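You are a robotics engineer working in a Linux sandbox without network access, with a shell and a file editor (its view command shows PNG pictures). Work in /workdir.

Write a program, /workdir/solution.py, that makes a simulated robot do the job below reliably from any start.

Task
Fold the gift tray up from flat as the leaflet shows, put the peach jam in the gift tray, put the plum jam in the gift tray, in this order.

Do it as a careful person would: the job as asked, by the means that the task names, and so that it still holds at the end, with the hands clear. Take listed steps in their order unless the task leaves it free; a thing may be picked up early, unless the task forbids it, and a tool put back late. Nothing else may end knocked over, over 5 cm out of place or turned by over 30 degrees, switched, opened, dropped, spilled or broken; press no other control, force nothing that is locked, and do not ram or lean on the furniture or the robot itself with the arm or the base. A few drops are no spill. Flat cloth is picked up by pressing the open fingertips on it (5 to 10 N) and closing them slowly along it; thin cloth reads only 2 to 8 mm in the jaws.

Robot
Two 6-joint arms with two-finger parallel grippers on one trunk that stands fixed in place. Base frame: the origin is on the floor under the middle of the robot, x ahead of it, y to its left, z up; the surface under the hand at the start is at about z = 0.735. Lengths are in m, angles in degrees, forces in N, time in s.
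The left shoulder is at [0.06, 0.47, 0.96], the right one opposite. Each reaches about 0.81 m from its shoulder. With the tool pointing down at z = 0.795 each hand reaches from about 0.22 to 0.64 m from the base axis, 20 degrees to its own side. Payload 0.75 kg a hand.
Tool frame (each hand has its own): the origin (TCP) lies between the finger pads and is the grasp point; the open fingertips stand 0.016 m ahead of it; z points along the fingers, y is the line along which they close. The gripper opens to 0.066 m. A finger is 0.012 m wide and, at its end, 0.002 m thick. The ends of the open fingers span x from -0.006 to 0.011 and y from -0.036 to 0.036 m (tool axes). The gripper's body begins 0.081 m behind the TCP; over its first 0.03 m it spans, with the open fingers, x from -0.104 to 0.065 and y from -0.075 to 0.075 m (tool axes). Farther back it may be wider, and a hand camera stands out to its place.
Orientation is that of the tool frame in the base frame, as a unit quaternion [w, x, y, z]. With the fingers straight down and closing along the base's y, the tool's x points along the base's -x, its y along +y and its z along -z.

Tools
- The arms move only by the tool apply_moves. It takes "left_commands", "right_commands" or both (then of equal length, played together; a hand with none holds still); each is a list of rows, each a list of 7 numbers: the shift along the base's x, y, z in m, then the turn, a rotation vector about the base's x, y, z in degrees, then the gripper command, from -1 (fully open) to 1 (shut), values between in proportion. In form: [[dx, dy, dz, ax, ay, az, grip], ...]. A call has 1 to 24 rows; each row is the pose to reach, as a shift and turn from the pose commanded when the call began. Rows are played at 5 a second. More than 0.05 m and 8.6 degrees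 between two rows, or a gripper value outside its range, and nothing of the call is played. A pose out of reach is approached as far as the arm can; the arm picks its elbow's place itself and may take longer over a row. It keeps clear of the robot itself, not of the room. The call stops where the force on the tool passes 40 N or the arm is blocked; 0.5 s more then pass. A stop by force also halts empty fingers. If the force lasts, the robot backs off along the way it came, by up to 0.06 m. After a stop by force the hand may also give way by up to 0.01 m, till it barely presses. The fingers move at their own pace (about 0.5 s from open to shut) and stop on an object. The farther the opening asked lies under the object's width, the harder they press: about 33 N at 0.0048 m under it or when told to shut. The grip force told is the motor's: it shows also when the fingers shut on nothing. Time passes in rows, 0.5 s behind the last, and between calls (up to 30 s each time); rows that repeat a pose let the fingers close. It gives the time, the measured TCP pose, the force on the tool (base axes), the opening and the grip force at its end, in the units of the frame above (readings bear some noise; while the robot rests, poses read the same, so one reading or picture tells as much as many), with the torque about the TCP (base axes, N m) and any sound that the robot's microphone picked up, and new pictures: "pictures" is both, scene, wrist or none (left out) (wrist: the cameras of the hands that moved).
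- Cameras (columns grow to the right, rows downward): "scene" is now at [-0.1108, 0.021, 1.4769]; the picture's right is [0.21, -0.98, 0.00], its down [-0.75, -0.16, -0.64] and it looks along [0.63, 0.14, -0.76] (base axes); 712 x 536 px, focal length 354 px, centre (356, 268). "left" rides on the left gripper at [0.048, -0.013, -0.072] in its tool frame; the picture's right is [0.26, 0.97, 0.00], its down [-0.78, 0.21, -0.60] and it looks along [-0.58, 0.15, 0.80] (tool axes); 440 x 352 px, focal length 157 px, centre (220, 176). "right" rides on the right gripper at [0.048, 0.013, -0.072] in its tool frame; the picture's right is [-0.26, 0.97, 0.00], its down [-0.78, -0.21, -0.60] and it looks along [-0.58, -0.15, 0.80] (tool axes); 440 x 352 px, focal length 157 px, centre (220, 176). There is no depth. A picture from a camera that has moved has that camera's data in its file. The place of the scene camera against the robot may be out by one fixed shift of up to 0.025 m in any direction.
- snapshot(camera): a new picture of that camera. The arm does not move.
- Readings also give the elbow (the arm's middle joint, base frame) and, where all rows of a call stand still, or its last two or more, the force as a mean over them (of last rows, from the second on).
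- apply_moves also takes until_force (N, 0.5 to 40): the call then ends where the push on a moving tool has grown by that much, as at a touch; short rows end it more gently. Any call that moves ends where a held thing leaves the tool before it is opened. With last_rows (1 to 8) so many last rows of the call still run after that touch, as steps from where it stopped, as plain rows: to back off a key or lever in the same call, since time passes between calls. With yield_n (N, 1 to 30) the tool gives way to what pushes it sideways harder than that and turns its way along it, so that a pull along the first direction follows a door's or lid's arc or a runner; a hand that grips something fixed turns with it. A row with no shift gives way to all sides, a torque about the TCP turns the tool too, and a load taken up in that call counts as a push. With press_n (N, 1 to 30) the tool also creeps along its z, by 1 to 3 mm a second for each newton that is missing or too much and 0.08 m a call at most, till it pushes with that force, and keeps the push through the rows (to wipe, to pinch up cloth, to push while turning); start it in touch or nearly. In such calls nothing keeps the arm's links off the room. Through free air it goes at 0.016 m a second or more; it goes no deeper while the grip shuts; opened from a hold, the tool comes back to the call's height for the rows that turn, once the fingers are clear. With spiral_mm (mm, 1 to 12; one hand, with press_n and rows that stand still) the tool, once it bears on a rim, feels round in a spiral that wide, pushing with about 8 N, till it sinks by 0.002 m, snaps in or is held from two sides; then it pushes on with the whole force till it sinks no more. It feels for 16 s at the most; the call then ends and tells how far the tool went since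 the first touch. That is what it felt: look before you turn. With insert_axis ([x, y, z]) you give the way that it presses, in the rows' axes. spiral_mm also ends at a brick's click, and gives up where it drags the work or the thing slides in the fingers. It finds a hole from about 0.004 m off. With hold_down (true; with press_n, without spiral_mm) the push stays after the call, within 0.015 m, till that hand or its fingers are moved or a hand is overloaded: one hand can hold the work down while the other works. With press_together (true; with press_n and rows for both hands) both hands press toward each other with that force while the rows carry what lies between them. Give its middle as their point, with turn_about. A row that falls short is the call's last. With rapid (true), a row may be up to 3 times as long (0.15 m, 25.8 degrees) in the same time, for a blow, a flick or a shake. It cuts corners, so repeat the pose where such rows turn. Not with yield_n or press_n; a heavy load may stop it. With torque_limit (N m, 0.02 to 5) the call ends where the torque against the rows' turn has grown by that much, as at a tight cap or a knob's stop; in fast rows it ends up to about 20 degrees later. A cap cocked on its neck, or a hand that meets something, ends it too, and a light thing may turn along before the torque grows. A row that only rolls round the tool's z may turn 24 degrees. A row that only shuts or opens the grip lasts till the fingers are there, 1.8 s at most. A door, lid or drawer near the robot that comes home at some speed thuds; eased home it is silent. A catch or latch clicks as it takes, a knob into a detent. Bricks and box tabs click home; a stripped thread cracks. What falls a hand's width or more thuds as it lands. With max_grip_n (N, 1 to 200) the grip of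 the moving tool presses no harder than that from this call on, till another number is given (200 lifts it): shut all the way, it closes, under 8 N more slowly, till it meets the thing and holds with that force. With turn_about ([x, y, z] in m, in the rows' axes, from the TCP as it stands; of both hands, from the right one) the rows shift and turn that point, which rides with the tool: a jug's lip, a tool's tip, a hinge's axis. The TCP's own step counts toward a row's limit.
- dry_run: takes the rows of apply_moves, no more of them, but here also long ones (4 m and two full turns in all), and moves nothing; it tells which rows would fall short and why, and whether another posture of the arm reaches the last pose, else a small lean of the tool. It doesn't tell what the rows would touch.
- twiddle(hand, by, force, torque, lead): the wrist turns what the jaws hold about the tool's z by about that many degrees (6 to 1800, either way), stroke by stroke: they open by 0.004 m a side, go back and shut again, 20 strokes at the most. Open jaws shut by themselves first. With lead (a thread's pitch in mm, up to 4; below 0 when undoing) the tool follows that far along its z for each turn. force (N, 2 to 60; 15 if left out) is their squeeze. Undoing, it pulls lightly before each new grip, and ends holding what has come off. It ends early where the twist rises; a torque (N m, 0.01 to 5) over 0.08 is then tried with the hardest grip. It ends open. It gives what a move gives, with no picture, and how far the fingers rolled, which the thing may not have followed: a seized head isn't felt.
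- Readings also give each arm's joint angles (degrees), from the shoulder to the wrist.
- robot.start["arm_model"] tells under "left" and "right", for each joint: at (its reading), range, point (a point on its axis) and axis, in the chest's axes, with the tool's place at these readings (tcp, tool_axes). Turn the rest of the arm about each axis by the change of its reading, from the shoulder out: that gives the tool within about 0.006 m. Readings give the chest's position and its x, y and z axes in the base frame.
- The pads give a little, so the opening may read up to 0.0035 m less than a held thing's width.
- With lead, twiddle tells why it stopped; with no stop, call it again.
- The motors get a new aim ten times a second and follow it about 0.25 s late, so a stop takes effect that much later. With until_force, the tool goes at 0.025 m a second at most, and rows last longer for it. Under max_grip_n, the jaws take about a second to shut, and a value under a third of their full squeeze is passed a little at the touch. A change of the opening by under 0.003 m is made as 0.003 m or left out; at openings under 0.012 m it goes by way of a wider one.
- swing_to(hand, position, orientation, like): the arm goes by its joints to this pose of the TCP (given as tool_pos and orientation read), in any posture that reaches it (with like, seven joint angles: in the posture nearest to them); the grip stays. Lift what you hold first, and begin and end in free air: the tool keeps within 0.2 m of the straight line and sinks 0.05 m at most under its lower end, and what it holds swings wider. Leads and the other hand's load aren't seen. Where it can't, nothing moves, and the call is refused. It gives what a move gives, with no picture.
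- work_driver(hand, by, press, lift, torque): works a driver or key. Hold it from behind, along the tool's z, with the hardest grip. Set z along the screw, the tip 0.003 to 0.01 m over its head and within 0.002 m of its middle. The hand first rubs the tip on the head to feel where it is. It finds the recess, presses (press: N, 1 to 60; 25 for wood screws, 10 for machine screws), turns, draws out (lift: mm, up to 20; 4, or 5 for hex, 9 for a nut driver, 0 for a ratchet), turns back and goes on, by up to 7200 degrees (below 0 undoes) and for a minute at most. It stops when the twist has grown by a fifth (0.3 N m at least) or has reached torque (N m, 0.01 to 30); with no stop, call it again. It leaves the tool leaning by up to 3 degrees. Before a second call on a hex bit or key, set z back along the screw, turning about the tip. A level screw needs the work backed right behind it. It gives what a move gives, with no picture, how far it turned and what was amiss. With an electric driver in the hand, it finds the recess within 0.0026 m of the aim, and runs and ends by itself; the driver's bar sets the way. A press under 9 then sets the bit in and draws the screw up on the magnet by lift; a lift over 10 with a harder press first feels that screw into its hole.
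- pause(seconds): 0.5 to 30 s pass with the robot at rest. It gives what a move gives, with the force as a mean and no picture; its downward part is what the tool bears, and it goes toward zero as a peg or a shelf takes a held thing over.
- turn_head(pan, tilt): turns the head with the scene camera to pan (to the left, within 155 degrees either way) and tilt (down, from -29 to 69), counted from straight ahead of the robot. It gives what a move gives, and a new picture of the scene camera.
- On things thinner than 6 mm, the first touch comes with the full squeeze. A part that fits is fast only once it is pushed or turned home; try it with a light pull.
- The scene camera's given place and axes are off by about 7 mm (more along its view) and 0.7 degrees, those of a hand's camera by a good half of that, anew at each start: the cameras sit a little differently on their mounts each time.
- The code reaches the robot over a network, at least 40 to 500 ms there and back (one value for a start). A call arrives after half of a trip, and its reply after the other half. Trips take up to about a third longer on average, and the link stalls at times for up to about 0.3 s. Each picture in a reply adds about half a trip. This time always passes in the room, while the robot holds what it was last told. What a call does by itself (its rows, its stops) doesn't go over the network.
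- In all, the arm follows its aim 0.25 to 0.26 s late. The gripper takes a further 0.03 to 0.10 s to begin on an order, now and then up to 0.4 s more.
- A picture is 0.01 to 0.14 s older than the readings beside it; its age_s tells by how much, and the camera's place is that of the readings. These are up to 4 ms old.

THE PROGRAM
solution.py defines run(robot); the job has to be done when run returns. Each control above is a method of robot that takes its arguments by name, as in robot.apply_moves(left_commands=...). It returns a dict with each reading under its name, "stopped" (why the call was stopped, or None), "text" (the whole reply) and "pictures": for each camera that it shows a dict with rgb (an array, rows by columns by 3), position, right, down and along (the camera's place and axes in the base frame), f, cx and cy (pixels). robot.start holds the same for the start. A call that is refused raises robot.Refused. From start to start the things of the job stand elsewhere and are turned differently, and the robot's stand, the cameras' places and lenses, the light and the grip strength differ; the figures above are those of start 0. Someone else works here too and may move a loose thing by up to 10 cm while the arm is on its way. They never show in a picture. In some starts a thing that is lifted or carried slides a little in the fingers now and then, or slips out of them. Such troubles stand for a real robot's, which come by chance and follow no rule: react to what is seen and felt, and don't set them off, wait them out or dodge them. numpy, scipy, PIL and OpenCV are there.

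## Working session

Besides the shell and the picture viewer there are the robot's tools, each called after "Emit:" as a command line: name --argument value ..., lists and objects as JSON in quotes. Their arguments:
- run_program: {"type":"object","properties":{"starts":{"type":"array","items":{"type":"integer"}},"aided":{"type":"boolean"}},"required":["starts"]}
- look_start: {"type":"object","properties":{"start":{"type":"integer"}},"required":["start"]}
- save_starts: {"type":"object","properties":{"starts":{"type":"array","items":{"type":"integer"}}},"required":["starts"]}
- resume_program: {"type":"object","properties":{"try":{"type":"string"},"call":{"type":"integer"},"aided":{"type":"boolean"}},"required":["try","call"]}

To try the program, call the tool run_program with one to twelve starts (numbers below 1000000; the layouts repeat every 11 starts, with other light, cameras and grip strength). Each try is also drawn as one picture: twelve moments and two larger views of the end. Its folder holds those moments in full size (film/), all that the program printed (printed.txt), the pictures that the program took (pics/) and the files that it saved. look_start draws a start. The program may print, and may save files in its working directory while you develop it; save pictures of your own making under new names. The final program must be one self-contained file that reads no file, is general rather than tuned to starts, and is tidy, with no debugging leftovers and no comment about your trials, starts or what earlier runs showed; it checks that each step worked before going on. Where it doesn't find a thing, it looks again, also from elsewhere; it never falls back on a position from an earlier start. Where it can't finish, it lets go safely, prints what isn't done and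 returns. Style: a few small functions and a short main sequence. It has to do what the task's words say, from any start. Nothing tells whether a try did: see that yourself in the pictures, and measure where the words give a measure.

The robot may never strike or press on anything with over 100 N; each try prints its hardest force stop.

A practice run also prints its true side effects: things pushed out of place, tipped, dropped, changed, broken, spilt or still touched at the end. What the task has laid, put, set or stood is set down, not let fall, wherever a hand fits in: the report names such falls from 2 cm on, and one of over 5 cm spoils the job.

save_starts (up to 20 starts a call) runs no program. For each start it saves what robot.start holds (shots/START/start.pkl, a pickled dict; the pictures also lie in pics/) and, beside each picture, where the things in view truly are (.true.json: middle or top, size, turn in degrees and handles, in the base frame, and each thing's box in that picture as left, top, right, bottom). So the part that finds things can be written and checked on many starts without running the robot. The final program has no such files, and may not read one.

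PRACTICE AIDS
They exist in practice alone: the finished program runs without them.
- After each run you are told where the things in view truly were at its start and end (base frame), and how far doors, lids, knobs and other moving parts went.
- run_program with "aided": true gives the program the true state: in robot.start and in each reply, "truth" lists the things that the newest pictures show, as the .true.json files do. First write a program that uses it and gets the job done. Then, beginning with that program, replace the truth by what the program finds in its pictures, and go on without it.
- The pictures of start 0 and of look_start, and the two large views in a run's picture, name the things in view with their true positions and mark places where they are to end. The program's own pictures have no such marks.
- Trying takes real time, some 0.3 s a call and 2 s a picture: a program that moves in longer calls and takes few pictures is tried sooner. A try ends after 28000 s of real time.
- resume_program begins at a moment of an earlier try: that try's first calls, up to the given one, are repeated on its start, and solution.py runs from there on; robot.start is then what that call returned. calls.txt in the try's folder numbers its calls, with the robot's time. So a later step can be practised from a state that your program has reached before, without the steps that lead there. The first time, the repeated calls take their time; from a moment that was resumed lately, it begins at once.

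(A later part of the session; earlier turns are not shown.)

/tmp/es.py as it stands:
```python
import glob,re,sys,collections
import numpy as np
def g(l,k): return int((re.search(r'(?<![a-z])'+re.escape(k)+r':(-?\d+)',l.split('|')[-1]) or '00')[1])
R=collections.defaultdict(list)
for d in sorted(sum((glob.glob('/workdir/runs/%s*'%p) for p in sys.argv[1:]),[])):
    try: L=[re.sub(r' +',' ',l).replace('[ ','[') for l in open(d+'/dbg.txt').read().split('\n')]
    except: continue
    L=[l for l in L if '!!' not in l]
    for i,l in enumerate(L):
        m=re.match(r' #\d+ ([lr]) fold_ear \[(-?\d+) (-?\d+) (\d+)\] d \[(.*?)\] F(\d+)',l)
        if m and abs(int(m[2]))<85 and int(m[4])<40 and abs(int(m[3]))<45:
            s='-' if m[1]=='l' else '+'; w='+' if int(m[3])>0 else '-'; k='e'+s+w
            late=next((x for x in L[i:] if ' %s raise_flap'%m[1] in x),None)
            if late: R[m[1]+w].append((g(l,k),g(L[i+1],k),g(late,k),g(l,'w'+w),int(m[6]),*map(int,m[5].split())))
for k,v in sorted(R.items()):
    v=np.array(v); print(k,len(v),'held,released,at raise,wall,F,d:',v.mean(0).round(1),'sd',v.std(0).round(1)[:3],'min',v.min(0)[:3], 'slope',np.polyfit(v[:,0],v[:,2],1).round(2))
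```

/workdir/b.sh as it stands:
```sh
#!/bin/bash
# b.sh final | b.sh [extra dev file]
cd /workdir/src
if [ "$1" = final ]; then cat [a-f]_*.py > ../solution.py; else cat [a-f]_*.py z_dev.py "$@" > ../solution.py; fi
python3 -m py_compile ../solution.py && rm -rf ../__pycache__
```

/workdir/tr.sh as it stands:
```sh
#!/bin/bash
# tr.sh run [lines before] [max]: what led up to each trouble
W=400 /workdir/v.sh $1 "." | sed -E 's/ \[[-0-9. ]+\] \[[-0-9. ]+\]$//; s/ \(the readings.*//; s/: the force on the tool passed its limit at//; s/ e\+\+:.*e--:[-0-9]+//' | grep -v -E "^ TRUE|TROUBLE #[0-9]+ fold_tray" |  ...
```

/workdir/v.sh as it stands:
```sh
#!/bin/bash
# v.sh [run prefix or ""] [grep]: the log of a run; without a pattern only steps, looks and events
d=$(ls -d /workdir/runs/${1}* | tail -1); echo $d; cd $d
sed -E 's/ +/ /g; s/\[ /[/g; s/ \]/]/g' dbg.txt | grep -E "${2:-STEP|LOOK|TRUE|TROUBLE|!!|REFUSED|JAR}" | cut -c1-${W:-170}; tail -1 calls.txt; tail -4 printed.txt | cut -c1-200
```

Emit:
run_program --starts '[583964,353,307,388,948714]' --aided true

```text
start 583964: the program ran to its end; ended at 643 s after 316 calls; force stops 1, the hardest at 40 N; side effects: none; picture: runs/128_start583964/film.png
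truly, at the start (base frame, m): gift tray middle [0.42, -0.04, 0.736], turned 162.0 degrees; peach jam middle [0.447, 0.326, 0.782], turned -121.0 degrees; gift tray inside top [0.419, -0.044, 0.738], turned 162.0 degrees; plum jam middle [0.532, 0.256, 0.782], turned -141.0 degrees; gift tray back wall middle [0.394, -0.119, 0.736], turned to -0.0 degrees (shut 90.0, open 0.0); gift tray right back ear middle [0.286, -0.082, 0.736], turned to -0.0 degrees (shut 90.0, open 0.0); gift tray right outer wall middle [0.306, -0.003, 0.736], turned to 0.0 degrees (shut 90.0, open 0.0); gift tray right wall top middle [0.278, 0.007, 0.736], turned to -0.0 degrees (shut 90.0, open 0.0); small jam board middle [0.49, 0.291, 0.741], turned -129.0 degrees; gift tray right inner wall middle [0.25, 0.016, 0.736], turned to -0.0 degrees (shut 90.0, open 0.0); gift tray right front ear middle [0.337, 0.073, 0.736], turned to -0.0 degrees (shut 90.0, open 0.0); gift tray front wall middle [0.447, 0.039, 0.736], turned to -0.0 degrees (shut 90.0, open 0.0); gift tray left back ear middle [0.503, -0.154, 0.736], turned to 0.0 degrees (shut 90.0, open 0.0); gift tray left outer wall middle [0.534, -0.078, 0.736], turned to 0.0 degrees (shut 90.0, open 0.0); gift tray left wall top middle [0.562, -0.088, 0.736], turned to -0.0 degrees (shut 90.0, open 0.0); gift tray left front ear middle [0.555, 0.001, 0.736], turned to -0.0 degrees (shut 90.0, open 0.0)
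truly, at the end (base frame, m): gift tray middle [0.348, -0.047, 0.736], turned 90.0 degrees; peach jam middle [0.346, -0.081, 0.773], turned -164.0 degrees; gift tray inside top [0.344, -0.047, 0.738], turned 90.0 degrees; plum jam middle [0.345, -0.007, 0.773], turned -176.0 degrees; small jam board middle [0.49, 0.291, 0.741], turned -129.0 degrees; gift tray left wall top middle [0.348, -0.138, 0.789], turned to 89.0 degrees (shut 90.0, open 0.0); gift tray left outer wall middle [0.348, -0.141, 0.763], turned to 89.5 degrees (shut 90.0, open 0.0); gift tray left inner wall middle [0.348, -0.134, 0.764], turned to 90.2 degrees (shut 90.0, open 0.0); gift tray left back ear middle [0.316, -0.138, 0.762], turned to 89.5 degrees (shut 90.0, open 0.0); gift tray right wall top middle [0.348, 0.043, 0.79], turned to 87.9 degrees (shut 90.0, open 0.0); gift tray right outer wall middle [0.348, 0.046, 0.763], turned to 89.5 degrees (shut 90.0, open 0.0); gift tray front wall middle [0.404, -0.047, 0.763], turned to 89.4 degrees (shut 90.0, open 0.0); gift tray back wall middle [0.291, -0.047, 0.763], turned to 90.0 degrees (shut 90.0, open 0.0); gift tray right inner wall middle [0.348, 0.039, 0.764], turned to 91.3 degrees (shut 90.0, open 0.0)
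truly, parts that move: gift tray back wall turns from 90 (shut) to 0 (open) degrees: -0 at the start, -0 to 155.4 on the way, 90 at the end; gift tray right back ear turns from 90 (shut) to 0 (open) degrees: -0 at the start, -60.8 to 149.8 on the way, 89.5 at the end; gift tray right outer wall turns from 90 (shut) to 0 (open) degrees: 0 at the start, 0 to 90.5 on the way, 89.5 at the end; gift tray right wall top turns from 90 (shut) to 0 (open) degrees: -0 at the start, -0.1 to 98.8 on the way, 87.9 at the end; gift tray right inner wall turns from 90 (shut) to 0 (open) degrees: -0 at the start, -0 to 109.1 on the way, 91.3 at the end; gift tray right front ear turns from 90 (shut) to 0 (open) degrees: -0 at the start, -72.1 to 147.3 on the way, 89.5 at the end; gift tray front wall turns from 90 (shut) to 0 (open) degrees: -0 at the start, -0 to 158.9 on the way, 89.4 at the end; gift tray left back ear turns from 90 (shut) to 0 (open) degrees: 0 at the start, -60.8 to 142.9 on the way, 89.5 at the end
Beginning anew: stopped in row 8 (left hand): the force on the tool passed its limit at 40 N (the readings are from after the stop); the commanded pose is now the measured one
All done.

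start 353: the program ran to its end; ended at 615 s after 306 calls; force stops 0; side effects: none; picture: runs/128_start353/film.png
truly, at the start (base frame, m): gift tray middle [0.464, -0.081, 0.736], turned -64.0 degrees; peach jam middle [0.624, 0.245, 0.782], turned 102.0 degrees; gift tray inside top [0.468, -0.08, 0.738], turned -64.0 degrees; plum jam middle [0.515, 0.237, 0.782], turned 82.0 degrees; gift tray front wall middle [0.389, -0.118, 0.736], turned to -0.0 degrees (shut 90.0, open 0.0); gift tray left front ear middle [0.341, -0.014, 0.736], turned to -0.0 degrees (shut 90.0, open 0.0); gift tray left outer wall middle [0.412, 0.027, 0.736], turned to 0.0 degrees (shut 90.0, open 0.0); gift tray left wall top middle [0.399, 0.053, 0.736], turned to -0.0 degrees (shut 90.0, open 0.0); gift tray right front ear middle [0.44, -0.22, 0.736], turned to -0.0 degrees (shut 90.0, open 0.0); gift tray left inner wall middle [0.386, 0.08, 0.736], turned to -0.0 degrees (shut 90.0, open 0.0); gift tray right outer wall middle [0.516, -0.189, 0.736], turned to 0.0 degrees (shut 90.0, open 0.0); gift tray back wall middle [0.539, -0.045, 0.736], turned to -0.0 degrees (shut 90.0, open 0.0); gift tray left back ear middle [0.488, 0.057, 0.736], turned to 0.0 degrees (shut 90.0, open 0.0); gift tray right wall top middle [0.529, -0.216, 0.736], turned to -0.0 degrees (shut 90.0, open 0.0); gift tray right inner wall middle [0.542, -0.243, 0.736], turned to -0.0 degrees (shut 90.0, open 0.0); gift tray right back ear middle [0.588, -0.149, 0.736], turned to -0.0 degrees (shut 90.0, open 0.0)
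truly, at the end (base frame, m): gift tray middle [0.348, -0.049, 0.736], turned -91.0 degrees; peach jam middle [0.347, -0.085, 0.773], turned 61.0 degrees; gift tray inside top [0.352, -0.049, 0.738], turned -91.0 degrees; plum jam middle [0.347, -0.008, 0.773], turned 50.0 degrees; gift tray right wall top middle [0.346, -0.139, 0.79], turned to 88.1 degrees (shut 90.0, open 0.0); gift tray right outer wall middle [0.346, -0.142, 0.763], turned to 89.5 degrees (shut 90.0, open 0.0); small jam board middle [0.57, 0.241, 0.741], turned 94.0 degrees; gift tray right inner wall middle [0.346, -0.135, 0.764], turned to 91.1 degrees (shut 90.0, open 0.0); gift tray right front ear middle [0.314, -0.138, 0.762], turned to 89.5 degrees (shut 90.0, open 0.0); gift tray left wall top middle [0.35, 0.041, 0.789], turned to 90.3 degrees (shut 90.0, open 0.0); gift tray left outer wall middle [0.35, 0.045, 0.763], turned to 89.5 degrees (shut 90.0, open 0.0); gift tray back wall middle [0.405, -0.05, 0.763], turned to 89.4 degrees (shut 90.0, open 0.0); gift tray left inner wall middle [0.35, 0.038, 0.763], turned to 88.9 degrees (shut 90.0, open 0.0); gift tray front wall middle [0.292, -0.048, 0.763], turned to 90.2 degrees (shut 90.0, open 0.0)
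truly, parts that move: gift tray front wall turns from 90 (shut) to 0 (open) degrees: -0 at the start, -0 to 157.4 on the way, 90.2 at the end; gift tray left front ear turns from 90 (shut) to 0 (open) degrees: -0 at the start, -67.1 to 148.5 on the way, 89.5 at the end; gift tray left outer wall turns from 90 (shut) to 0 (open) degrees: 0 at the start, 0 to 90.5 on the way, 89.5 at the end; gift tray left wall top turns from 90 (shut) to 0 (open) degrees: -0 at the start, -0.1 to 99.2 on the way, 90.3 at the end; gift tray right front ear turns from 90 (shut) to 0 (open) degrees: -0 at the start, -67.1 to 142.8 on the way, 89.5 at the end; gift tray left inner wall turns from 90 (shut) to 0 (open) degrees: -0 at the start, -0 to 101.7 on the way, 88.9 at the end; gift tray right outer wall turns from 90 (shut) to 0 (open) degrees: 0 at the start, 0 to 90.5 on the way, 89.5 at the end; gift tray back wall turns from 90 (shut) to 0 (open) degrees: -0 at the start, -0 to 158.8 on the way, 89.4 at the end
All done.

start 307: the program ran to its end; ended at 580 s after 302 calls; force stops 0; side effects: none; picture: runs/128_start307/film.png
truly, at the start (base frame, m): gift tray middle [0.462, -0.069, 0.736], turned -54.0 degrees; peach jam middle [0.392, 0.224, 0.782], turned -37.0 degrees; gift tray inside top [0.465, -0.067, 0.738], turned -54.0 degrees; plum jam middle [0.469, 0.303, 0.782], turned -57.0 degrees; gift tray front wall middle [0.395, -0.118, 0.736], turned to -0.0 degrees (shut 90.0, open 0.0); gift tray left front ear middle [0.328, -0.024, 0.736], turned to -0.0 degrees (shut 90.0, open 0.0); gift tray left outer wall middle [0.391, 0.028, 0.736], turned to 0.0 degrees (shut 90.0, open 0.0); gift tray right front ear middle [0.463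, -0.21, 0.736], turned to -0.0 degrees (shut 90.0, open 0.0); gift tray left wall top middle [0.374, 0.052, 0.736], turned to -0.0 degrees (shut 90.0, open 0.0); gift tray left inner wall middle [0.357, 0.076, 0.736], turned to -0.0 degrees (shut 90.0, open 0.0); gift tray right outer wall middle [0.532, -0.166, 0.736], turned to 0.0 degrees (shut 90.0, open 0.0); gift tray back wall middle [0.529, -0.02, 0.736], turned to -0.0 degrees (shut 90.0, open 0.0); gift tray right wall top middle [0.55, -0.19, 0.736], turned to -0.0 degrees (shut 90.0, open 0.0); gift tray left back ear middle [0.461, 0.072, 0.736], turned to 0.0 degrees (shut 90.0, open 0.0); small jam board middle [0.431, 0.263, 0.741], turned -45.0 degrees; gift tray right inner wall middle [0.567, -0.214, 0.736], turned to -0.0 degrees (shut 90.0, open 0.0)
truly, at the end (base frame, m): gift tray middle [0.349, -0.051, 0.736], turned -91.0 degrees; peach jam middle [0.35, -0.086, 0.773], turned -63.0 degrees; gift tray inside top [0.353, -0.051, 0.738], turned -91.0 degrees; plum jam middle [0.347, -0.01, 0.773], turned -93.0 degrees; small jam board middle [0.431, 0.263, 0.741], turned -45.0 degrees; gift tray right wall top middle [0.348, -0.141, 0.79], turned to 88.8 degrees (shut 90.0, open 0.0); gift tray right outer wall middle [0.348, -0.145, 0.763], turned to 89.5 degrees (shut 90.0, open 0.0); gift tray right inner wall middle [0.348, -0.138, 0.764], turned to 90.5 degrees (shut 90.0, open 0.0); gift tray right front ear middle [0.316, -0.141, 0.762], turned to 89.5 degrees (shut 90.0, open 0.0); gift tray left wall top middle [0.351, 0.039, 0.789], turned to 89.9 degrees (shut 90.0, open 0.0); gift tray back wall middle [0.406, -0.052, 0.763], turned to 89.4 degrees (shut 90.0, open 0.0); gift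 tray left outer wall middle [0.351, 0.042, 0.763], turned to 89.5 degrees (shut 90.0, open 0.0); gift tray front wall middle [0.293, -0.05, 0.763], turned to 90.2 degrees (shut 90.0, open 0.0)
truly, parts that move: gift tray front wall turns from 90 (shut) to 0 (open) degrees: -0 at the start, -0 to 157.9 on the way, 90.2 at the end; gift tray left front ear turns from 90 (shut) to 0 (open) degrees: -0 at the start, -68.7 to 147 on the way, 89.5 at the end; gift tray left outer wall turns from 90 (shut) to 0 (open) degrees: 0 at the start, 0 to 90.5 on the way, 89.5 at the end; gift tray right front ear turns from 90 (shut) to 0 (open) degrees: -0 at the start, -68.7 to 146.2 on the way, 89.5 at the end; gift tray left wall top turns from 90 (shut) to 0 (open) degrees: -0 at the start, -0 to 98.4 on the way, 89.9 at the end; gift tray left inner wall turns from 90 (shut) to 0 (open) degrees: -0 at the start, -0 to 105.3 on the way, 89.3 at the end; gift tray right outer wall turns from 90 (shut) to 0 (open) degrees: 0 at the start, 0 to 90.5 on the way, 89.5 at the end; gift tray back wall turns from 90 (shut) to 0 (open) degrees: -0 at the start, -0 to 149.3 on the way, 89.4 at the end
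All done.

start 388: the program ran to its end; ended at 577 s after 301 calls; force stops 0; side effects: none; picture: runs/128_start388/film.png
truly, at the start (base frame, m): gift tray middle [0.482, -0.06, 0.736], turned -79.0 degrees; peach jam middle [0.546, 0.294, 0.782], turned 128.0 degrees; gift tray inside top [0.486, -0.059, 0.738], turned -79.0 degrees; plum jam middle [0.451, 0.239, 0.782], turned 108.0 degrees; gift tray front wall middle [0.401, -0.076, 0.736], turned to -0.0 degrees (shut 90.0, open 0.0); gift tray left front ear middle [0.38, 0.037, 0.736], turned to -0.0 degrees (shut 90.0, open 0.0); gift tray right front ear middle [0.424, -0.188, 0.736], turned to -0.0 degrees (shut 90.0, open 0.0); gift tray left outer wall middle [0.459, 0.058, 0.736], turned to 0.0 degrees (shut 90.0, open 0.0); gift tray right outer wall middle [0.505, -0.178, 0.736], turned to 0.0 degrees (shut 90.0, open 0.0); gift tray left wall top middle [0.453, 0.087, 0.736], turned to -0.0 degrees (shut 90.0, open 0.0); gift tray right wall top middle [0.511, -0.207, 0.736], turned to -0.0 degrees (shut 90.0, open 0.0); gift tray back wall middle [0.564, -0.044, 0.736], turned to -0.0 degrees (shut 90.0, open 0.0); gift tray left inner wall middle [0.448, 0.116, 0.736], turned to -0.0 degrees (shut 90.0, open 0.0); gift tray right inner wall middle [0.517, -0.236, 0.736], turned to -0.0 degrees (shut 90.0, open 0.0); gift tray left back ear middle [0.54, 0.068, 0.736], turned to 0.0 degrees (shut 90.0, open 0.0); gift tray right back ear middle [0.584, -0.157, 0.736], turned to -0.0 degrees (shut 90.0, open 0.0)
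truly, at the end (base frame, m): gift tray middle [0.35, -0.048, 0.736], turned -89.0 degrees; peach jam middle [0.35, -0.086, 0.773], turned 86.0 degrees; gift tray inside top [0.354, -0.048, 0.738], turned -89.0 degrees; plum jam middle [0.35, -0.009, 0.773], turned 80.0 degrees; small jam board middle [0.499, 0.266, 0.741], turned 120.0 degrees; gift tray right wall top middle [0.352, -0.138, 0.79], turned to 88.5 degrees (shut 90.0, open 0.0); gift tray right outer wall middle [0.353, -0.141, 0.763], turned to 89.5 degrees (shut 90.0, open 0.0); gift tray right inner wall middle [0.352, -0.134, 0.764], turned to 90.7 degrees (shut 90.0, open 0.0); gift tray right front ear middle [0.321, -0.139, 0.761], turned to 89.5 degrees (shut 90.0, open 0.0); gift tray left wall top middle [0.348, 0.042, 0.79], turned to 87.7 degrees (shut 90.0, open 0.0); gift tray left outer wall middle [0.348, 0.046, 0.763], turned to 89.5 degrees (shut 90.0, open 0.0); gift tray back wall middle [0.407, -0.046, 0.763], turned to 89.4 degrees (shut 90.0, open 0.0); gift tray left inner wall middle [0.348, 0.038, 0.764], turned to 91.6 degrees (shut 90.0, open 0.0); gift tray front wall middle [0.294, -0.049, 0.763], turned to 90.3 degrees (shut 90.0, open 0.0)
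truly, parts that move: gift tray front wall turns from 90 (shut) to 0 (open) degrees: -0 at the start, -0 to 155.9 on the way, 90.3 at the end; gift tray left front ear turns from 90 (shut) to 0 (open) degrees: -0 at the start, -62.2 to 143.3 on the way, 89.5 at the end; gift tray right front ear turns from 90 (shut) to 0 (open) degrees: -0 at the start, -62.2 to 149.2 on the way, 89.5 at the end; gift tray left outer wall turns from 90 (shut) to 0 (open) degrees: 0 at the start, 0 to 90.5 on the way, 89.5 at the end; gift tray right outer wall turns from 90 (shut) to 0 (open) degrees: 0 at the start, 0 to 90.5 on the way, 89.5 at the end; gift tray left wall top turns from 90 (shut) to 0 (open) degrees: -0 at the start, -0.1 to 98.6 on the way, 87.7 at the end; gift tray right wall top turns from 90 (shut) to 0 (open) degrees: -0 at the start, -0 to 99.3 on the way, 88.5 at the end; gift tray back wall turns from 90 (shut) to 0 (open) degrees: -0 at the start, -0 to 148.2 on the way, 89.4 at the end
All done.

start 948714: the program ran to its end; ended at 620 s after 322 calls; force stops 0; side effects: none; picture: runs/128_start948714/film.png
truly, at the start (base frame, m): gift tray middle [0.451, -0.083, 0.736], turned 97.0 degrees; peach jam middle [0.389, 0.352, 0.782], turned -138.0 degrees; gift tray inside top [0.447, -0.084, 0.738], turned 97.0 degrees; plum jam middle [0.451, 0.261, 0.782], turned -158.0 degrees; gift tray back wall middle [0.369, -0.094, 0.736], turned to -0.0 degrees (shut 90.0, open 0.0); gift tray left back ear middle [0.385, -0.207, 0.736], turned to 0.0 degrees (shut 90.0, open 0.0); gift tray left outer wall middle [0.467, -0.202, 0.736], turned to 0.0 degrees (shut 90.0, open 0.0); gift tray left wall top middle [0.47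, -0.232, 0.736], turned to -0.0 degrees (shut 90.0, open 0.0); gift tray front wall middle [0.534, -0.072, 0.736], turned to -0.0 degrees (shut 90.0, open 0.0); gift tray right back ear middle [0.355, 0.02, 0.736], turned to -0.0 degrees (shut 90.0, open 0.0); gift tray right outer wall middle [0.436, 0.036, 0.736], turned to 0.0 degrees (shut 90.0, open 0.0); gift tray left front ear middle [0.547, -0.186, 0.736], turned to -0.0 degrees (shut 90.0, open 0.0); gift tray left inner wall middle [0.474, -0.261, 0.736], turned to -0.0 degrees (shut 90.0, open 0.0); gift tray right wall top middle [0.432, 0.066, 0.736], turned to -0.0 degrees (shut 90.0, open 0.0); gift tray right front ear middle [0.517, 0.041, 0.736], turned to -0.0 degrees (shut 90.0, open 0.0); small jam board middle [0.42, 0.306, 0.741], turned -146.0 degrees
truly, at the end (base frame, m): gift tray middle [0.346, -0.048, 0.736], turned 91.0 degrees; peach jam middle [0.347, -0.085, 0.773], turned 178.0 degrees; gift tray inside top [0.342, -0.048, 0.738], turned 91.0 degrees; plum jam middle [0.344, -0.009, 0.773], turned 171.0 degrees; small jam board middle [0.42, 0.306, 0.741], turned -146.0 degrees; gift tray left wall top middle [0.348, -0.139, 0.79], turned to 88.3 degrees (shut 90.0, open 0.0); gift tray left outer wall middle [0.348, -0.142, 0.763], turned to 89.5 degrees (shut 90.0, open 0.0); gift tray left inner wall middle [0.347, -0.135, 0.764], turned to 91.0 degrees (shut 90.0, open 0.0); gift tray left back ear middle [0.316, -0.139, 0.762], turned to 89.5 degrees (shut 90.0, open 0.0); gift tray right wall top middle [0.345, 0.042, 0.789], turned to 89.7 degrees (shut 90.0, open 0.0); gift tray front wall middle [0.403, -0.048, 0.763], turned to 89.4 degrees (shut 90.0, open 0.0);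 gift tray right outer wall middle [0.345, 0.045, 0.763], turned to 89.5 degrees (shut 90.0, open 0.0); gift tray back wall middle [0.29, -0.049, 0.763], turned to 90.1 degrees (shut 90.0, open 0.0); gift tray right inner wall middle [0.345, 0.038, 0.763], turned to 89.5 degrees (shut 90.0, open 0.0)
truly, parts that move: gift tray back wall turns from 90 (shut) to 0 (open) degrees: -0 at the start, -0 to 156.8 on the way, 90.1 at the end; gift tray left back ear turns from 90 (shut) to 0 (open) degrees: 0 at the start, -65.1 to 145.5 on the way, 89.5 at the end; gift tray left outer wall turns from 90 (shut) to 0 (open) degrees: 0 at the start, 0 to 90.5 on the way, 89.5 at the end; gift tray left wall top turns from 90 (shut) to 0 (open) degrees: -0 at the start, -0 to 98.6 on the way, 88.3 at the end; gift tray front wall turns from 90 (shut) to 0 (open) degrees: -0 at the start, -0 to 158.7 on the way, 89.4 at the end; gift tray right back ear turns from 90 (shut) to 0 (open) degrees: -0 at the start, -65.1 to 146.2 on the way, 89.5 at the end; gift tray right outer wall turns from 90 (shut) to 0 (open) degrees: 0 at the start, 0 to 90.5 on the way, 89.5 at the end; gift tray left front ear turns from 90 (shut) to 0 (open) degrees: -0 at the start, -71.3 to 148 on the way, 89.5 at the end
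All done.
```

```bash
cd /workdir; python3 /tmp/es.py 128; python3 /tmp/es.py 123 119 115; python3 /tmp/rs.py 128; ./tr.sh 128_start583964 6 2
```

```text
l+ 5 held,released,at raise,wall,F,d: [144.4  83.6  83.6  85.   16.6  -1.2   0.2  -0.6] sd [2.4 1.4 1.4] min [141  82  82] slope [0.54 5.47]
l- 5 held,released,at raise,wall,F,d: [146.2  85.   85.   84.6  14.2  -1.4   1.2  -1.4] sd [2.1 1.4 1.4] min [143  83  83] slope [  0.66 -11.18]
r+ 5 held,released,at raise,wall,F,d: [144.2  84.   83.8  84.6  11.8   0.8   0.   -0.6] sd [3.3 2.2 2.1] min [140  81  81] slope [ 0.64 -8.82]
r- 5 held,released,at raise,wall,F,d: [145.2  84.   83.8  84.8   4.4   1.    1.4  -1. ] sd [2.2 1.1 1.3] min [143  83  82] slope [0.57 0.66]
l+ 17 held,released,at raise,wall,F,d: [145.2  84.3  84.3  85.7  16.9  -1.2   0.   -0.4] sd [1.7 1.3 1.3] min [142  82  82] slope [  0.7  -17.89]
l- 17 held,released,at raise,wall,F,d: [137.6  79.9  79.8  85.6  14.9  -1.3   1.2  -1. ] sd [1.7 1.  1.2] min [134  78  77] slope [ 0.61 -4.17]
r+ 17 held,released,at raise,wall,F,d: [145.2  84.5  84.4  86.   11.4   1.3  -0.2  -0.5] sd [2.4 1.4 1.4] min [139  81  81] slope [0.58 0.25]
r- 17 held,released,at raise,wall,F,d: [135.7  78.5  78.4  84.3   9.4   1.1   1.2  -1.3] sd [1.4 1.1 1.1] min [133  76  76] slope [  0.66 -10.87]
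128_307 l ears (82, 85) sweep (86, 6, 5) 2nd (90, 38, 12) rest (50, 19, 0) roll (89, 98, 55) d [-2 2 -2]
128_307 r ears (81, 84) sweep (86, 6, 5) 2nd (90, 38, 12) rest (50, 19, 0) roll (90, 99, 58) d [2 0 -1]
128_353 l ears (85, 86) sweep (86, 6, 5) 2nd (90, 43, 12) rest (50, 22, 0) roll (90, 99, 54) d [-4 2 -2]
128_353 r ears (87, 82) sweep (86, 6, 5) 2nd (90, 37, 12) rest (50, 18, 0) roll (90, 99, 55) d [2 1 0]
128_388 l ears (82, 83) sweep (87, 6, 5) 2nd (90, 39, 12) rest (50, 19, 0) roll (89, 99, 56) d [-2 1 -1]
128_388 r ears (82, 86) sweep (86, 6, 5) 2nd (90, 39, 12) rest (50, 19, 0) roll (90, 99, 56) d [3 0 -3]
128_583964 l ears (85, 87) sweep (88, 6, 5) 2nd (90, 41, 11) rest (50, 20, 0) roll (89, 99, 54) d [-3 0 0]
128_583964 r ears (84, 82) sweep (88, 6, 5) 2nd (90, 40, 12) rest (50, 20, 0) roll (90, 99, 58) d [2 -2 -2]
128_948714 l ears (84, 84) sweep (87, 6, 5) 2nd (90, 44, 11) rest (50, 22, 0) roll (90, 99, 56) d [-2 1 -2]
128_948714 r ears (85, 84) sweep (85, 6, 5) 2nd (90, 35, 12) rest (50, 17, 0) roll (89, 99, 57) d [3 1 0]
 #30 l brace [-15 8 4] d [1 1 1] F21 w0.0 hold [-6 -4 8] | (420 -66 1) 
 #31 l brace [-15 8 4] d [1 1 1] F22 w0.0 hold [-6 -5 8] | (420 -67 1) 
 #32 r pry_wall [-15 -87 8] d [-1 -7 -5] F14 w36.0 hold [1 6 22] | (420 -67 1) 
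 #33 r pry_wall [-15 -92 6] d [-1 -3 -3] F20 w32.3 hold [1 6 23] | (420 -66 1) 
 #34 !! stopped in row 8 (left hand) 40 N
 #34 r pry_wall [-10 -90 20] d [0 0 0] F3 w20.7 | (420 -65 1) 
TROUBLE #34 fold_wall stopped in row 8 (left hand) 40 N
```

```bash
cd /workdir; for d in runs/11[459]_* runs/123_* runs/128_*; do echo -n "$(basename $d): "; awk '/STEP/&&/fold_wall/{n++} n<=1' $d/dbg.txt | sed -E 's/ +/ /g; s/\[ /[/g' | grep -E " r pry_wall|stopped|LOOK" | sed -n '/hold/,$p' | awk '/LOOK/{exit} {print}' | sed -E 's/.*hold \[([-0-9 ]+)\].*\| \(([0-9]+) (-?[0-9]+) .*\) ?(.*)/[\1] \4;/; s/.*stopped.*/STOP/; s/ e[-+][-+]:-?[0-9]+//g' | tr '\n' ' ' | cut -c1-230; echo; done
```

```text
114_start337: [1 1 17] ; [1 0 16] ; [1 0 16] ; [7 -3 23] ; [6 -1 22] ; [4 4 26] w-:15; [2 6 24] w-:21; [4 3 23] w-:8; [4 4 24] w-:8; [3 3 23] w-:8; 

114_start342: [-4 4 15] ; [-4 4 14] ; [-3 3 13] ; [-5 11 20] ; [-3 9 20] ; STOP  #35 r pry_wall [-12 -93 12] d [0 0 0] F2 w27.8 | (438 -80 -5)  STOP STOP 

114_start348: [-1 2 13] ; [-1 1 12] ; [-1 1 12] ; [-4 12 22] ; [-5 13 22] ; [-4 13 24] w-:16; [-3 11 22] w-:3; [-1 10 22] w-:3; [-3 11 21] w-:3; [-2 9 22] w-:3; 

114_start372: [-2 2 11] ; [-2 2 12] ; [-1 0 10] ; [4 1 20] ; [4 1 22] ; [3 5 24] w-:17; [2 5 24] w-:27; [3 5 22] w-:7; [3 4 22] w-:7; [3 3 22] w-:7; 

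114_start379327: [6 -6 17] ; [5 -6 16] ; [6 -5 16] ; [-9 16 22] ; [-8 15 22] ; STOP  #35 r pry_wall [-11 -92 17] d [0 0 0] F4 w23.4 | (433 -81 -5)  STOP STOP 

114_start941233: [-2 4 16] ; [-2 5 17] ; [-2 4 16] ; [3 2 21] ; [3 3 23] ; [0 9 24] w-:20; [1 8 24] w-:5; [1 6 24] w-:5; [0 5 24] w-:5; 

115_start307: [-3 5 16] ; [-2 5 16] ; [-3 5 15] ; [3 2 22] ; [2 2 22] ; [3 3 23] w-:2; [3 3 23] w-:2; [3 3 23] w-:2; [2 3 23] w-:2; 

115_start310: [1 1 14] ; [1 1 15] ; [1 -1 14] ; [4 2 21] ; [4 2 22] ; [3 5 23] w-:16; [2 5 24] w-:21; [3 4 22] w-:8; [3 3 23] w-:8; [3 4 22] w-:8; [3 4 21] w-:8; 

115_start314: [3 -3 13] ; [3 -3 13] ; [2 -3 13] ; [4 0 21] ; [4 -1 22] ; [3 4 25] w-:20; [2 2 23] w-:5; [2 4 23] w-:5; [3 4 22] w-:5; 

115_start342: [-4 4 13] ; [-3 5 12] ; [-2 4 13] ; [-1 4 18] ; [-2 4 18] ; [-4 10 20] w-:19; [-2 9 20] w-:6; [-2 8 18] w-:6; [-1 7 20] w-:6; [0 8 18] w-:6; 

115_start346: [4 -5 15] ; [3 -5 16] ; [-3 3 11] ; [-7 14 21] ; [-7 13 21] ; [-4 14 23] w-:18; [-4 14 22] w-:25; [-3 12 22] w-:49; [-2 10 21] w-:30; [-2 9 20] w-:30; [-2 9 22] w-:30; 

115_start353: [-4 6 15] ; [-4 5 13] ; [-4 4 13] ; [-2 9 18] ; [-3 9 20] ; [-3 11 21] w-:14; [-3 10 22] w-:23; [-2 9 18] w-:8; [-2 10 19] w-:8; [-2 8 19] w-:8; [-1 7 20] w-:8; 

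115_start379327: [1 -1 17] ; [2 -1 16] ; [2 -1 16] ; [-1 7 22] ; [-1 7 23] ; [-1 10 24] w-:17; [-1 12 25] w-:26; [-2 9 24] w-:8; [-2 9 23] w-:8; [0 9 23] w-:8; 

115_start388: [-2 4 15] ; [-2 5 16] ; [-1 2 15] ; [5 -2 21] ; [4 0 25] ; [3 4 27] w-:16; [3 4 26] w-:24; [4 1 25] w-:9; [4 2 24] w-:9; [3 3 24] w-:9; 

119_start307: [1 0 15] ; [1 -1 14] ; [1 0 15] ; [-3 10 20] ; [-2 10 19] ; [-2 11 22] w-:16; [-2 11 22] w-:23; [-2 9 22] w-:9; [-1 9 21] w-:9; [0 9 21] w-:9; [-1 9 21] w-:9; 

119_start325: [0 -1 16] ; [0 -1 15] ; [0 -3 15] ; [-4 11 20] ; [-3 10 20] ; [-2 11 19] w-:21; [-3 13 18] w-:9; [-3 10 18] w-:9; [-2 10 19] w-:9; [-2 10 18] w-:9; 

119_start376: [-3 3 14] ; [-3 4 15] ; [-2 2 14] ; [7 -3 22] ; [5 0 23] ; [2 4 23] ; [3 4 22] ; [3 4 23] ; [3 3 22] ; 

119_start388: [-1 4 15] ; [-2 3 15] ; [-1 2 15] ; [0 5 20] ; [0 5 22] ; [1 7 23] w-:18; [1 6 24] w-:25; [2 5 23] w-:8; [2 7 23] w-:8; [1 5 22] w-:8; 

123_start376: [3 -4 14] ; [3 -3 14] ; [3 -3 13] ; [4 2 22] ; [3 3 24] ; [2 5 25] w-:17; [4 3 24] w-:3; [3 3 24] w-:3; [3 3 23] w-:3; [3 3 24] w-:3; 

123_start583964: [4 -4 15] ; [3 -4 15] ; [5 -4 14] ; [-2 9 21] ; [-2 9 22] ; [-2 11 22] w-:16; [-2 11 21] w-:24; [0 7 20] w-:5; [0 9 20] w-:5; [-2 9 21] w-:5; 

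123_start882795: [-2 3 12] ; [-1 4 12] ; [0 2 12] ; [-1 7 21] ; [0 8 20] ; [-1 11 23] w-:18; [-2 11 22] w-:25; [-1 9 22] w-:7; [0 9 21] w-:7; [1 7 20] w-:7; 

123_start948714: [1 0 13] ; [0 -1 12] ; [0 -1 13] ; [-1 8 21] ; STOP  #52 r pry_wall [-15 -97 3] d [0 0 0] F4 w22.4 | (419 -65 3)  STOP STOP 

123_start977317: [-6 8 14] ; [-3 8 14] ; [-4 7 14] ; [-3 10 22] ; [-2 9 20] ; [-3 11 23] w-:16; [-3 12 23] w-:28; [-2 10 21] w-:9; [0 9 21] w-:9; [-1 10 20] w-:9; 

128_start307: [-7 9 17] ; [-6 9 16] ; [-6 8 16] ; [7 -3 23] ; [7 -1 23] ; [-1 9 25] w-:17; [0 10 25] w-:27; [0 8 24] w-:9; [1 8 24] w-:9; [1 7 25] w-:9; 

128_start353: [0 1 15] ; [-1 0 15] ; [0 -2 14] ; [2 1 20] ; [3 2 23] ; [2 5 26] w-:17; [2 6 26] w-:24; [3 5 24] w-:8; [3 3 23] w-:8; [2 4 24] w-:8; [3 4 23] w-:8; 

128_start388: [2 -2 16] ; [2 -2 16] ; [2 -4 14] ; [-4 11 21] ; [-2 11 20] ; [-3 13 22] w-:17; [-4 12 24] w-:25; [-1 10 22] w-:9; [-2 11 20] w-:9; [0 11 22] w-:9; 

128_start583964: [2 -2 13] ; [1 -3 14] ; [2 -3 13] ; [1 6 22] ; [1 6 23] ; STOP  #34 r pry_wall [-10 -90 20] d [0 0 0] F3 w20.7 | (420 -65 1)  STOP STOP 

128_start948714: [4 -5 14] ; [5 -5 14] ; [4 -6 14] ; [-1 6 20] ; [-1 8 22] ; [0 7 22] ; [-1 7 21] ; [0 7 20] ; [0 6 21] ; 
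```

```bash
cd /workdir; ./b.sh final; cp solution.py dev/final_v3.py; wc -l solution.py; awk 'length>120' solution.py; grep -nE "truth|open\(|pickle|_log|start ?[0-9]|trial|earlier|debug|TODO" solution.py; python3 -m pyflakes solution.py 2>&1 | head; grep -n "#" solution.py | grep -v "# ---" | cut -c1-150; cat src/b_tray.py | head -150
```

```text
1487 solution.py
python3.13: No module named pyflakes
62:TIP = vec(0.003, 0, 0.016)                     # between the fingertips, in the tool frame
63:JOINTS = [0, 1, 3, 4, 5, 6]                    # the entries of a joint reading that move
64:SOFTNESS = vec(0.12, 0.17, 0.17, 1, 0.5, 1)    # degrees that each joint gives per N m
65:TRUNK_CLEARANCE = 0.25                         # from the base's axis to the fingertips
275:# The panels' outlines: the first number runs away from the crease, the second along it.
283:# What is estimated: the tray's x, y and heading, its creases' angles, and what is amiss with each camera's pose.
284:# Walls are named by their side across the tray, ends by their side along it, ears by both.
399:# In the tool frame: the outline of an open fingertip, and the corners of a shut finger.
462:    cast = np.median(np.r_[ratio[(ratio < 0.3) & (green > 1.2 * blue + 15)] - 0.14, 0])    # told from the wood
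571:    # For each entry: how unsure it is at first, how near the edge fit needs it, and the step for its derivative.
580:        self.bar = vec(0.85, 0.75)    # the agreement that views must reach; it eases where they keep falling short
684:        self.creased = set()                   # the long walls that have been folded far enough to stay up
685:        self.end, self.clicked = None, set()   # the end that is being folded; the ends whose tabs have clicked
686:        self.tries = dict.fromkeys(END, 5)     # how often each end may still be pressed till it is home
687:        self.setbacks = 0                      # how often in a row a folding step has broken off
801:# Where the tray is to lie for each long wall and for the ends, within the arms' reach and clear of the jars;
802:# then how far off that it may be.
805:RAISE_Y = -0.125    # where the left hand can get under an end flap, clear of the jars
806:ROLL_Y = -0.05      # where either hand can lean in over an end
808:# The inner fingertip's way (outward, up, lean, jaws, force) as it rolls a straight end flap in, or a curled one.
902:        shove_blank(cell, goal)    # a long turn can leave the blank too far out for the left hand to hold it down
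1059:    last = 140 if wall > 0 else 149    # the ear on the robot's side follows the fingers less far
1267:GRIP_DEPTH = 0.032                     # how far under the lid's top the fingertips go

# ---------------------------------------------------------------- the tray's shape

def mirrored(*half):
    return np.array(half + tuple((x, -y) for x, y in half[::-1]), float)


# The panels' outlines: the first number runs away from the crease, the second along it.
CARD = 0.003
FLOOR = mirrored((-93.2, 56.5), (93.2, 56.5))
LONG_WALL = mirrored((0, 90), (53.5, 90))
EAR_SHAPE = np.array([(0, 3), (47, 4), (52, 7), (52, 36), (27, 50), (0, 51.5)])
END_FLAP = mirrored((0, 58.5), (53.2, 58.5)), mirrored((0, 54.3), (6.7, 54.3)), mirrored((0, 54.2), (51, 51.6))
SLOT = np.array([(84.3, 18), (84.3, 42), (88.9, 42), (88.9, 18)])

# What is estimated: the tray's x, y and heading, its creases' angles, and what is amiss with each camera's pose.
# Walls are named by their side across the tray, ends by their side along it, ears by both.
POSE, CREASES = [0, 1, 2], slice(3, 15)
WALL = {1: 3, -1: 4}
EAR = {(1, 1): 5, (1, -1): 6, (-1, 1): 7, (-1, -1): 8}
END = {1: [9, 10, 11], -1: [12, 13, 14]}
CAMERA = {"left": slice(15, 21), "right": slice(21, 27), "scene": slice(27, 33)}

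PRIED, STANDING, UPRIGHT = 20, 62, 89
FLAP_RAISED, FLAP_LOCKED = (49, 20, 2), (90, 86, 93)
WALL_GUESSES, EAR_GUESSES = range(0, 101, 5), (-60, -45, -30, -15, 40, 60, 80, 95)
FLAP_GUESSES = ((0, 0, 0), (12, 5, 2), (25, 10, 0), (37, 15, 0), FLAP_RAISED, (52, 40, 15), (52, 55, 30), (55, 58, 55),
                (65, 65, 45), (75, 80, 50), FLAP_LOCKED)


def bent(away, normal, angle):
    c, s = cos_sin(angle)
    return c * away + s * normal, c * normal - s * away


def panels(state):
    """For each panel: origin, axis away from its crease, axis along it, inner normal and outline."""
    along, across, middle = heading(state[2]), heading(state[2] + 90), vec(state[0], state[1], TABLE + CARD / 2)
    found = [(middle, along, across, UP, FLOOR)]
    for side in WALL:
        origin = middle + side * across * 0.0565
        away, normal = bent(side * across, UP, state[WALL[side]])
        found.append((origin, away, along, normal, LONG_WALL))
        for end in END:
            ear_away, ear_normal = bent(end * along, normal, state[EAR[end, side]])
            found.append((origin + end * along * 0.09, ear_away, away, ear_normal, EAR_SHAPE))
    for end in END:
        origin, away, normal = middle + end * along * 0.0932, end * along, UP
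        for crease, outline in zip(END[end], END_FLAP):
            away, normal = bent(away, normal, state[crease])
            found.append((origin, away, across, normal, outline))
            origin = origin + away * outline[1, 0] / 1000
    return found


def edge_samples():
    """Points on the panels' edges: panel, place (2), direction of the edge (2), outward normal (2), on a slot."""
    loops = [(k, panel[4], False) for k, panel in enumerate(panels(np.zeros(15)))]
    loops += [(0, SLOT * corner, True) for corner in EAR]
    samples = []
    for panel, outline, slot in loops:
        for p, q in zip(outline, np.roll(outline, -1, 0)):
            tangent = (q - p) / norm(q - p)
            normal = vec(tangent[1], -tangent[0])
            normal *= np.sign(normal @ (p - outline.mean(0))) * (-1 if slot else 1)
            if not slot or norm(q - p) > 6:
                samples += [(panel, *(p + s * tangent), *tangent, *normal, slot)
                            for s in np.arange(2.5, norm(q - p) - 2, 4)]
    return np.array(samples)


EDGES = edge_samples()


def panel_frames(state):
    return np.array([panel[:4] for panel in panels(state)])


def on_card(frames, samples, face, shift=0):
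    """The samples' places in the base frame, on the given face of the card."""
    frame, xy = frames[samples[:, 0].astype(int)], samples[:, 1:3] + shift
    origin, away, along, normal = np.swapaxes(frame, 0, 1)
    return origin + (xy[:, :1] * away + xy[:, 1:] * along) / 1000 + face[:, None] * normal * CARD / 2


# ---------------------------------------------------------------- cameras

def project(camera, points):
    ray = points - camera["position"]
    depth = np.maximum(ray @ camera["along"], 0.01)
    flat = np.stack([ray @ camera["right"], ray @ camera["down"]], -1) / depth[..., None]
    return camera["f"] * flat + vec(camera["cx"], camera["cy"]) - 0.5


def pixel_grid(view):
    return np.moveaxis(np.indices(view["rgb"].shape[:2])[::-1], 0, -1)


def back_project(camera, pixels, z):
    flat = (pixels + 0.5 - vec(camera["cx"], camera["cy"])) / camera["f"]
    ray = flat[..., :1] * camera["right"] + flat[..., 1:] * camera["down"] + camera["along"]
    return camera["position"] + ray * (z - camera["position"][2]) / np.minimum(ray[..., 2:], -1e-3)


def displaced(camera, change, about=None):
    """The camera shifted by change[:3] and turned by change[3:]."""
    turn, about = turned(change[3:]), camera["position"] if about is None else about
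    return dict(camera, position=about + change[:3] + turn @ (camera["position"] - about),
                **{axis: turn @ camera[axis] for axis in ("right", "down", "along")})


def corrected(view, estimate):
    change = estimate[CAMERA[view["name"]]]
    if view["name"] == "scene":
        return displaced(view, change)
    change = view["jacobian"] @ change
    return displaced(view, np.r_[np.radians(change[:3]), change[3:]], view["tcp"])


def sample(image, pixels):
    return ndimage.map_coordinates(image, [pixels[..., 1], pixels[..., 0]], order=1, mode="nearest")


def hull_mask(camera, points):
    """The pixels that a convex body covers."""
    mask = np.zeros(camera["rgb"].shape[:2], "u1")
    if ((points - camera["position"]) @ camera["along"]).min() > 0.01:
        cv2.fillConvexPoly(mask, cv2.convexHull(np.round(project(camera, points) * 16).astype("i4")), 1, shift=4)
    return mask.view(bool)


# In the tool frame: the outline of an open fingertip, and the corners of a shut finger.
FINGER = np.array([(0.0109, 0.0403, 0.001), (0.008, 0.033, 0.016), (-0.002, 0.033, 0.016), (-0.0048, 0.033, 0.001)])
FINGER_BODY = np.array([(0.003 + x * half_width, y, z) for x in (-1, 1) for half_width, thickness, z in
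                        ((0.0055, 0.001, 0.0165), (0.017, 0.032, -0.045)) for y in (-0.0005, thickness)])


def finger_mask(view, arm):
    (place, axes), corners = arm.read_pose(), FINGER_BODY + (0, arm.width() / 2000, 0)
    return hull_mask(view, place + corners @ axes.T) | hull_mask(view, place + corners * (1, -1, 1) @ axes.T)


def finger_edges(camera):
    """Pixels on the outline of the open fingertips, and its normals there."""
    pixels, normals = [], []
    for side in (1, -1):
        corners = project(camera, FINGER * [1, side, 1])
        for a, b in zip(corners, corners[1:]):
            normal = vec(b[1] - a[1], a[0] - b[0]) / norm(b - a)
            pixels += [a + t * (b - a) for t in np.linspace(0.2, 0.8, 7)]
```

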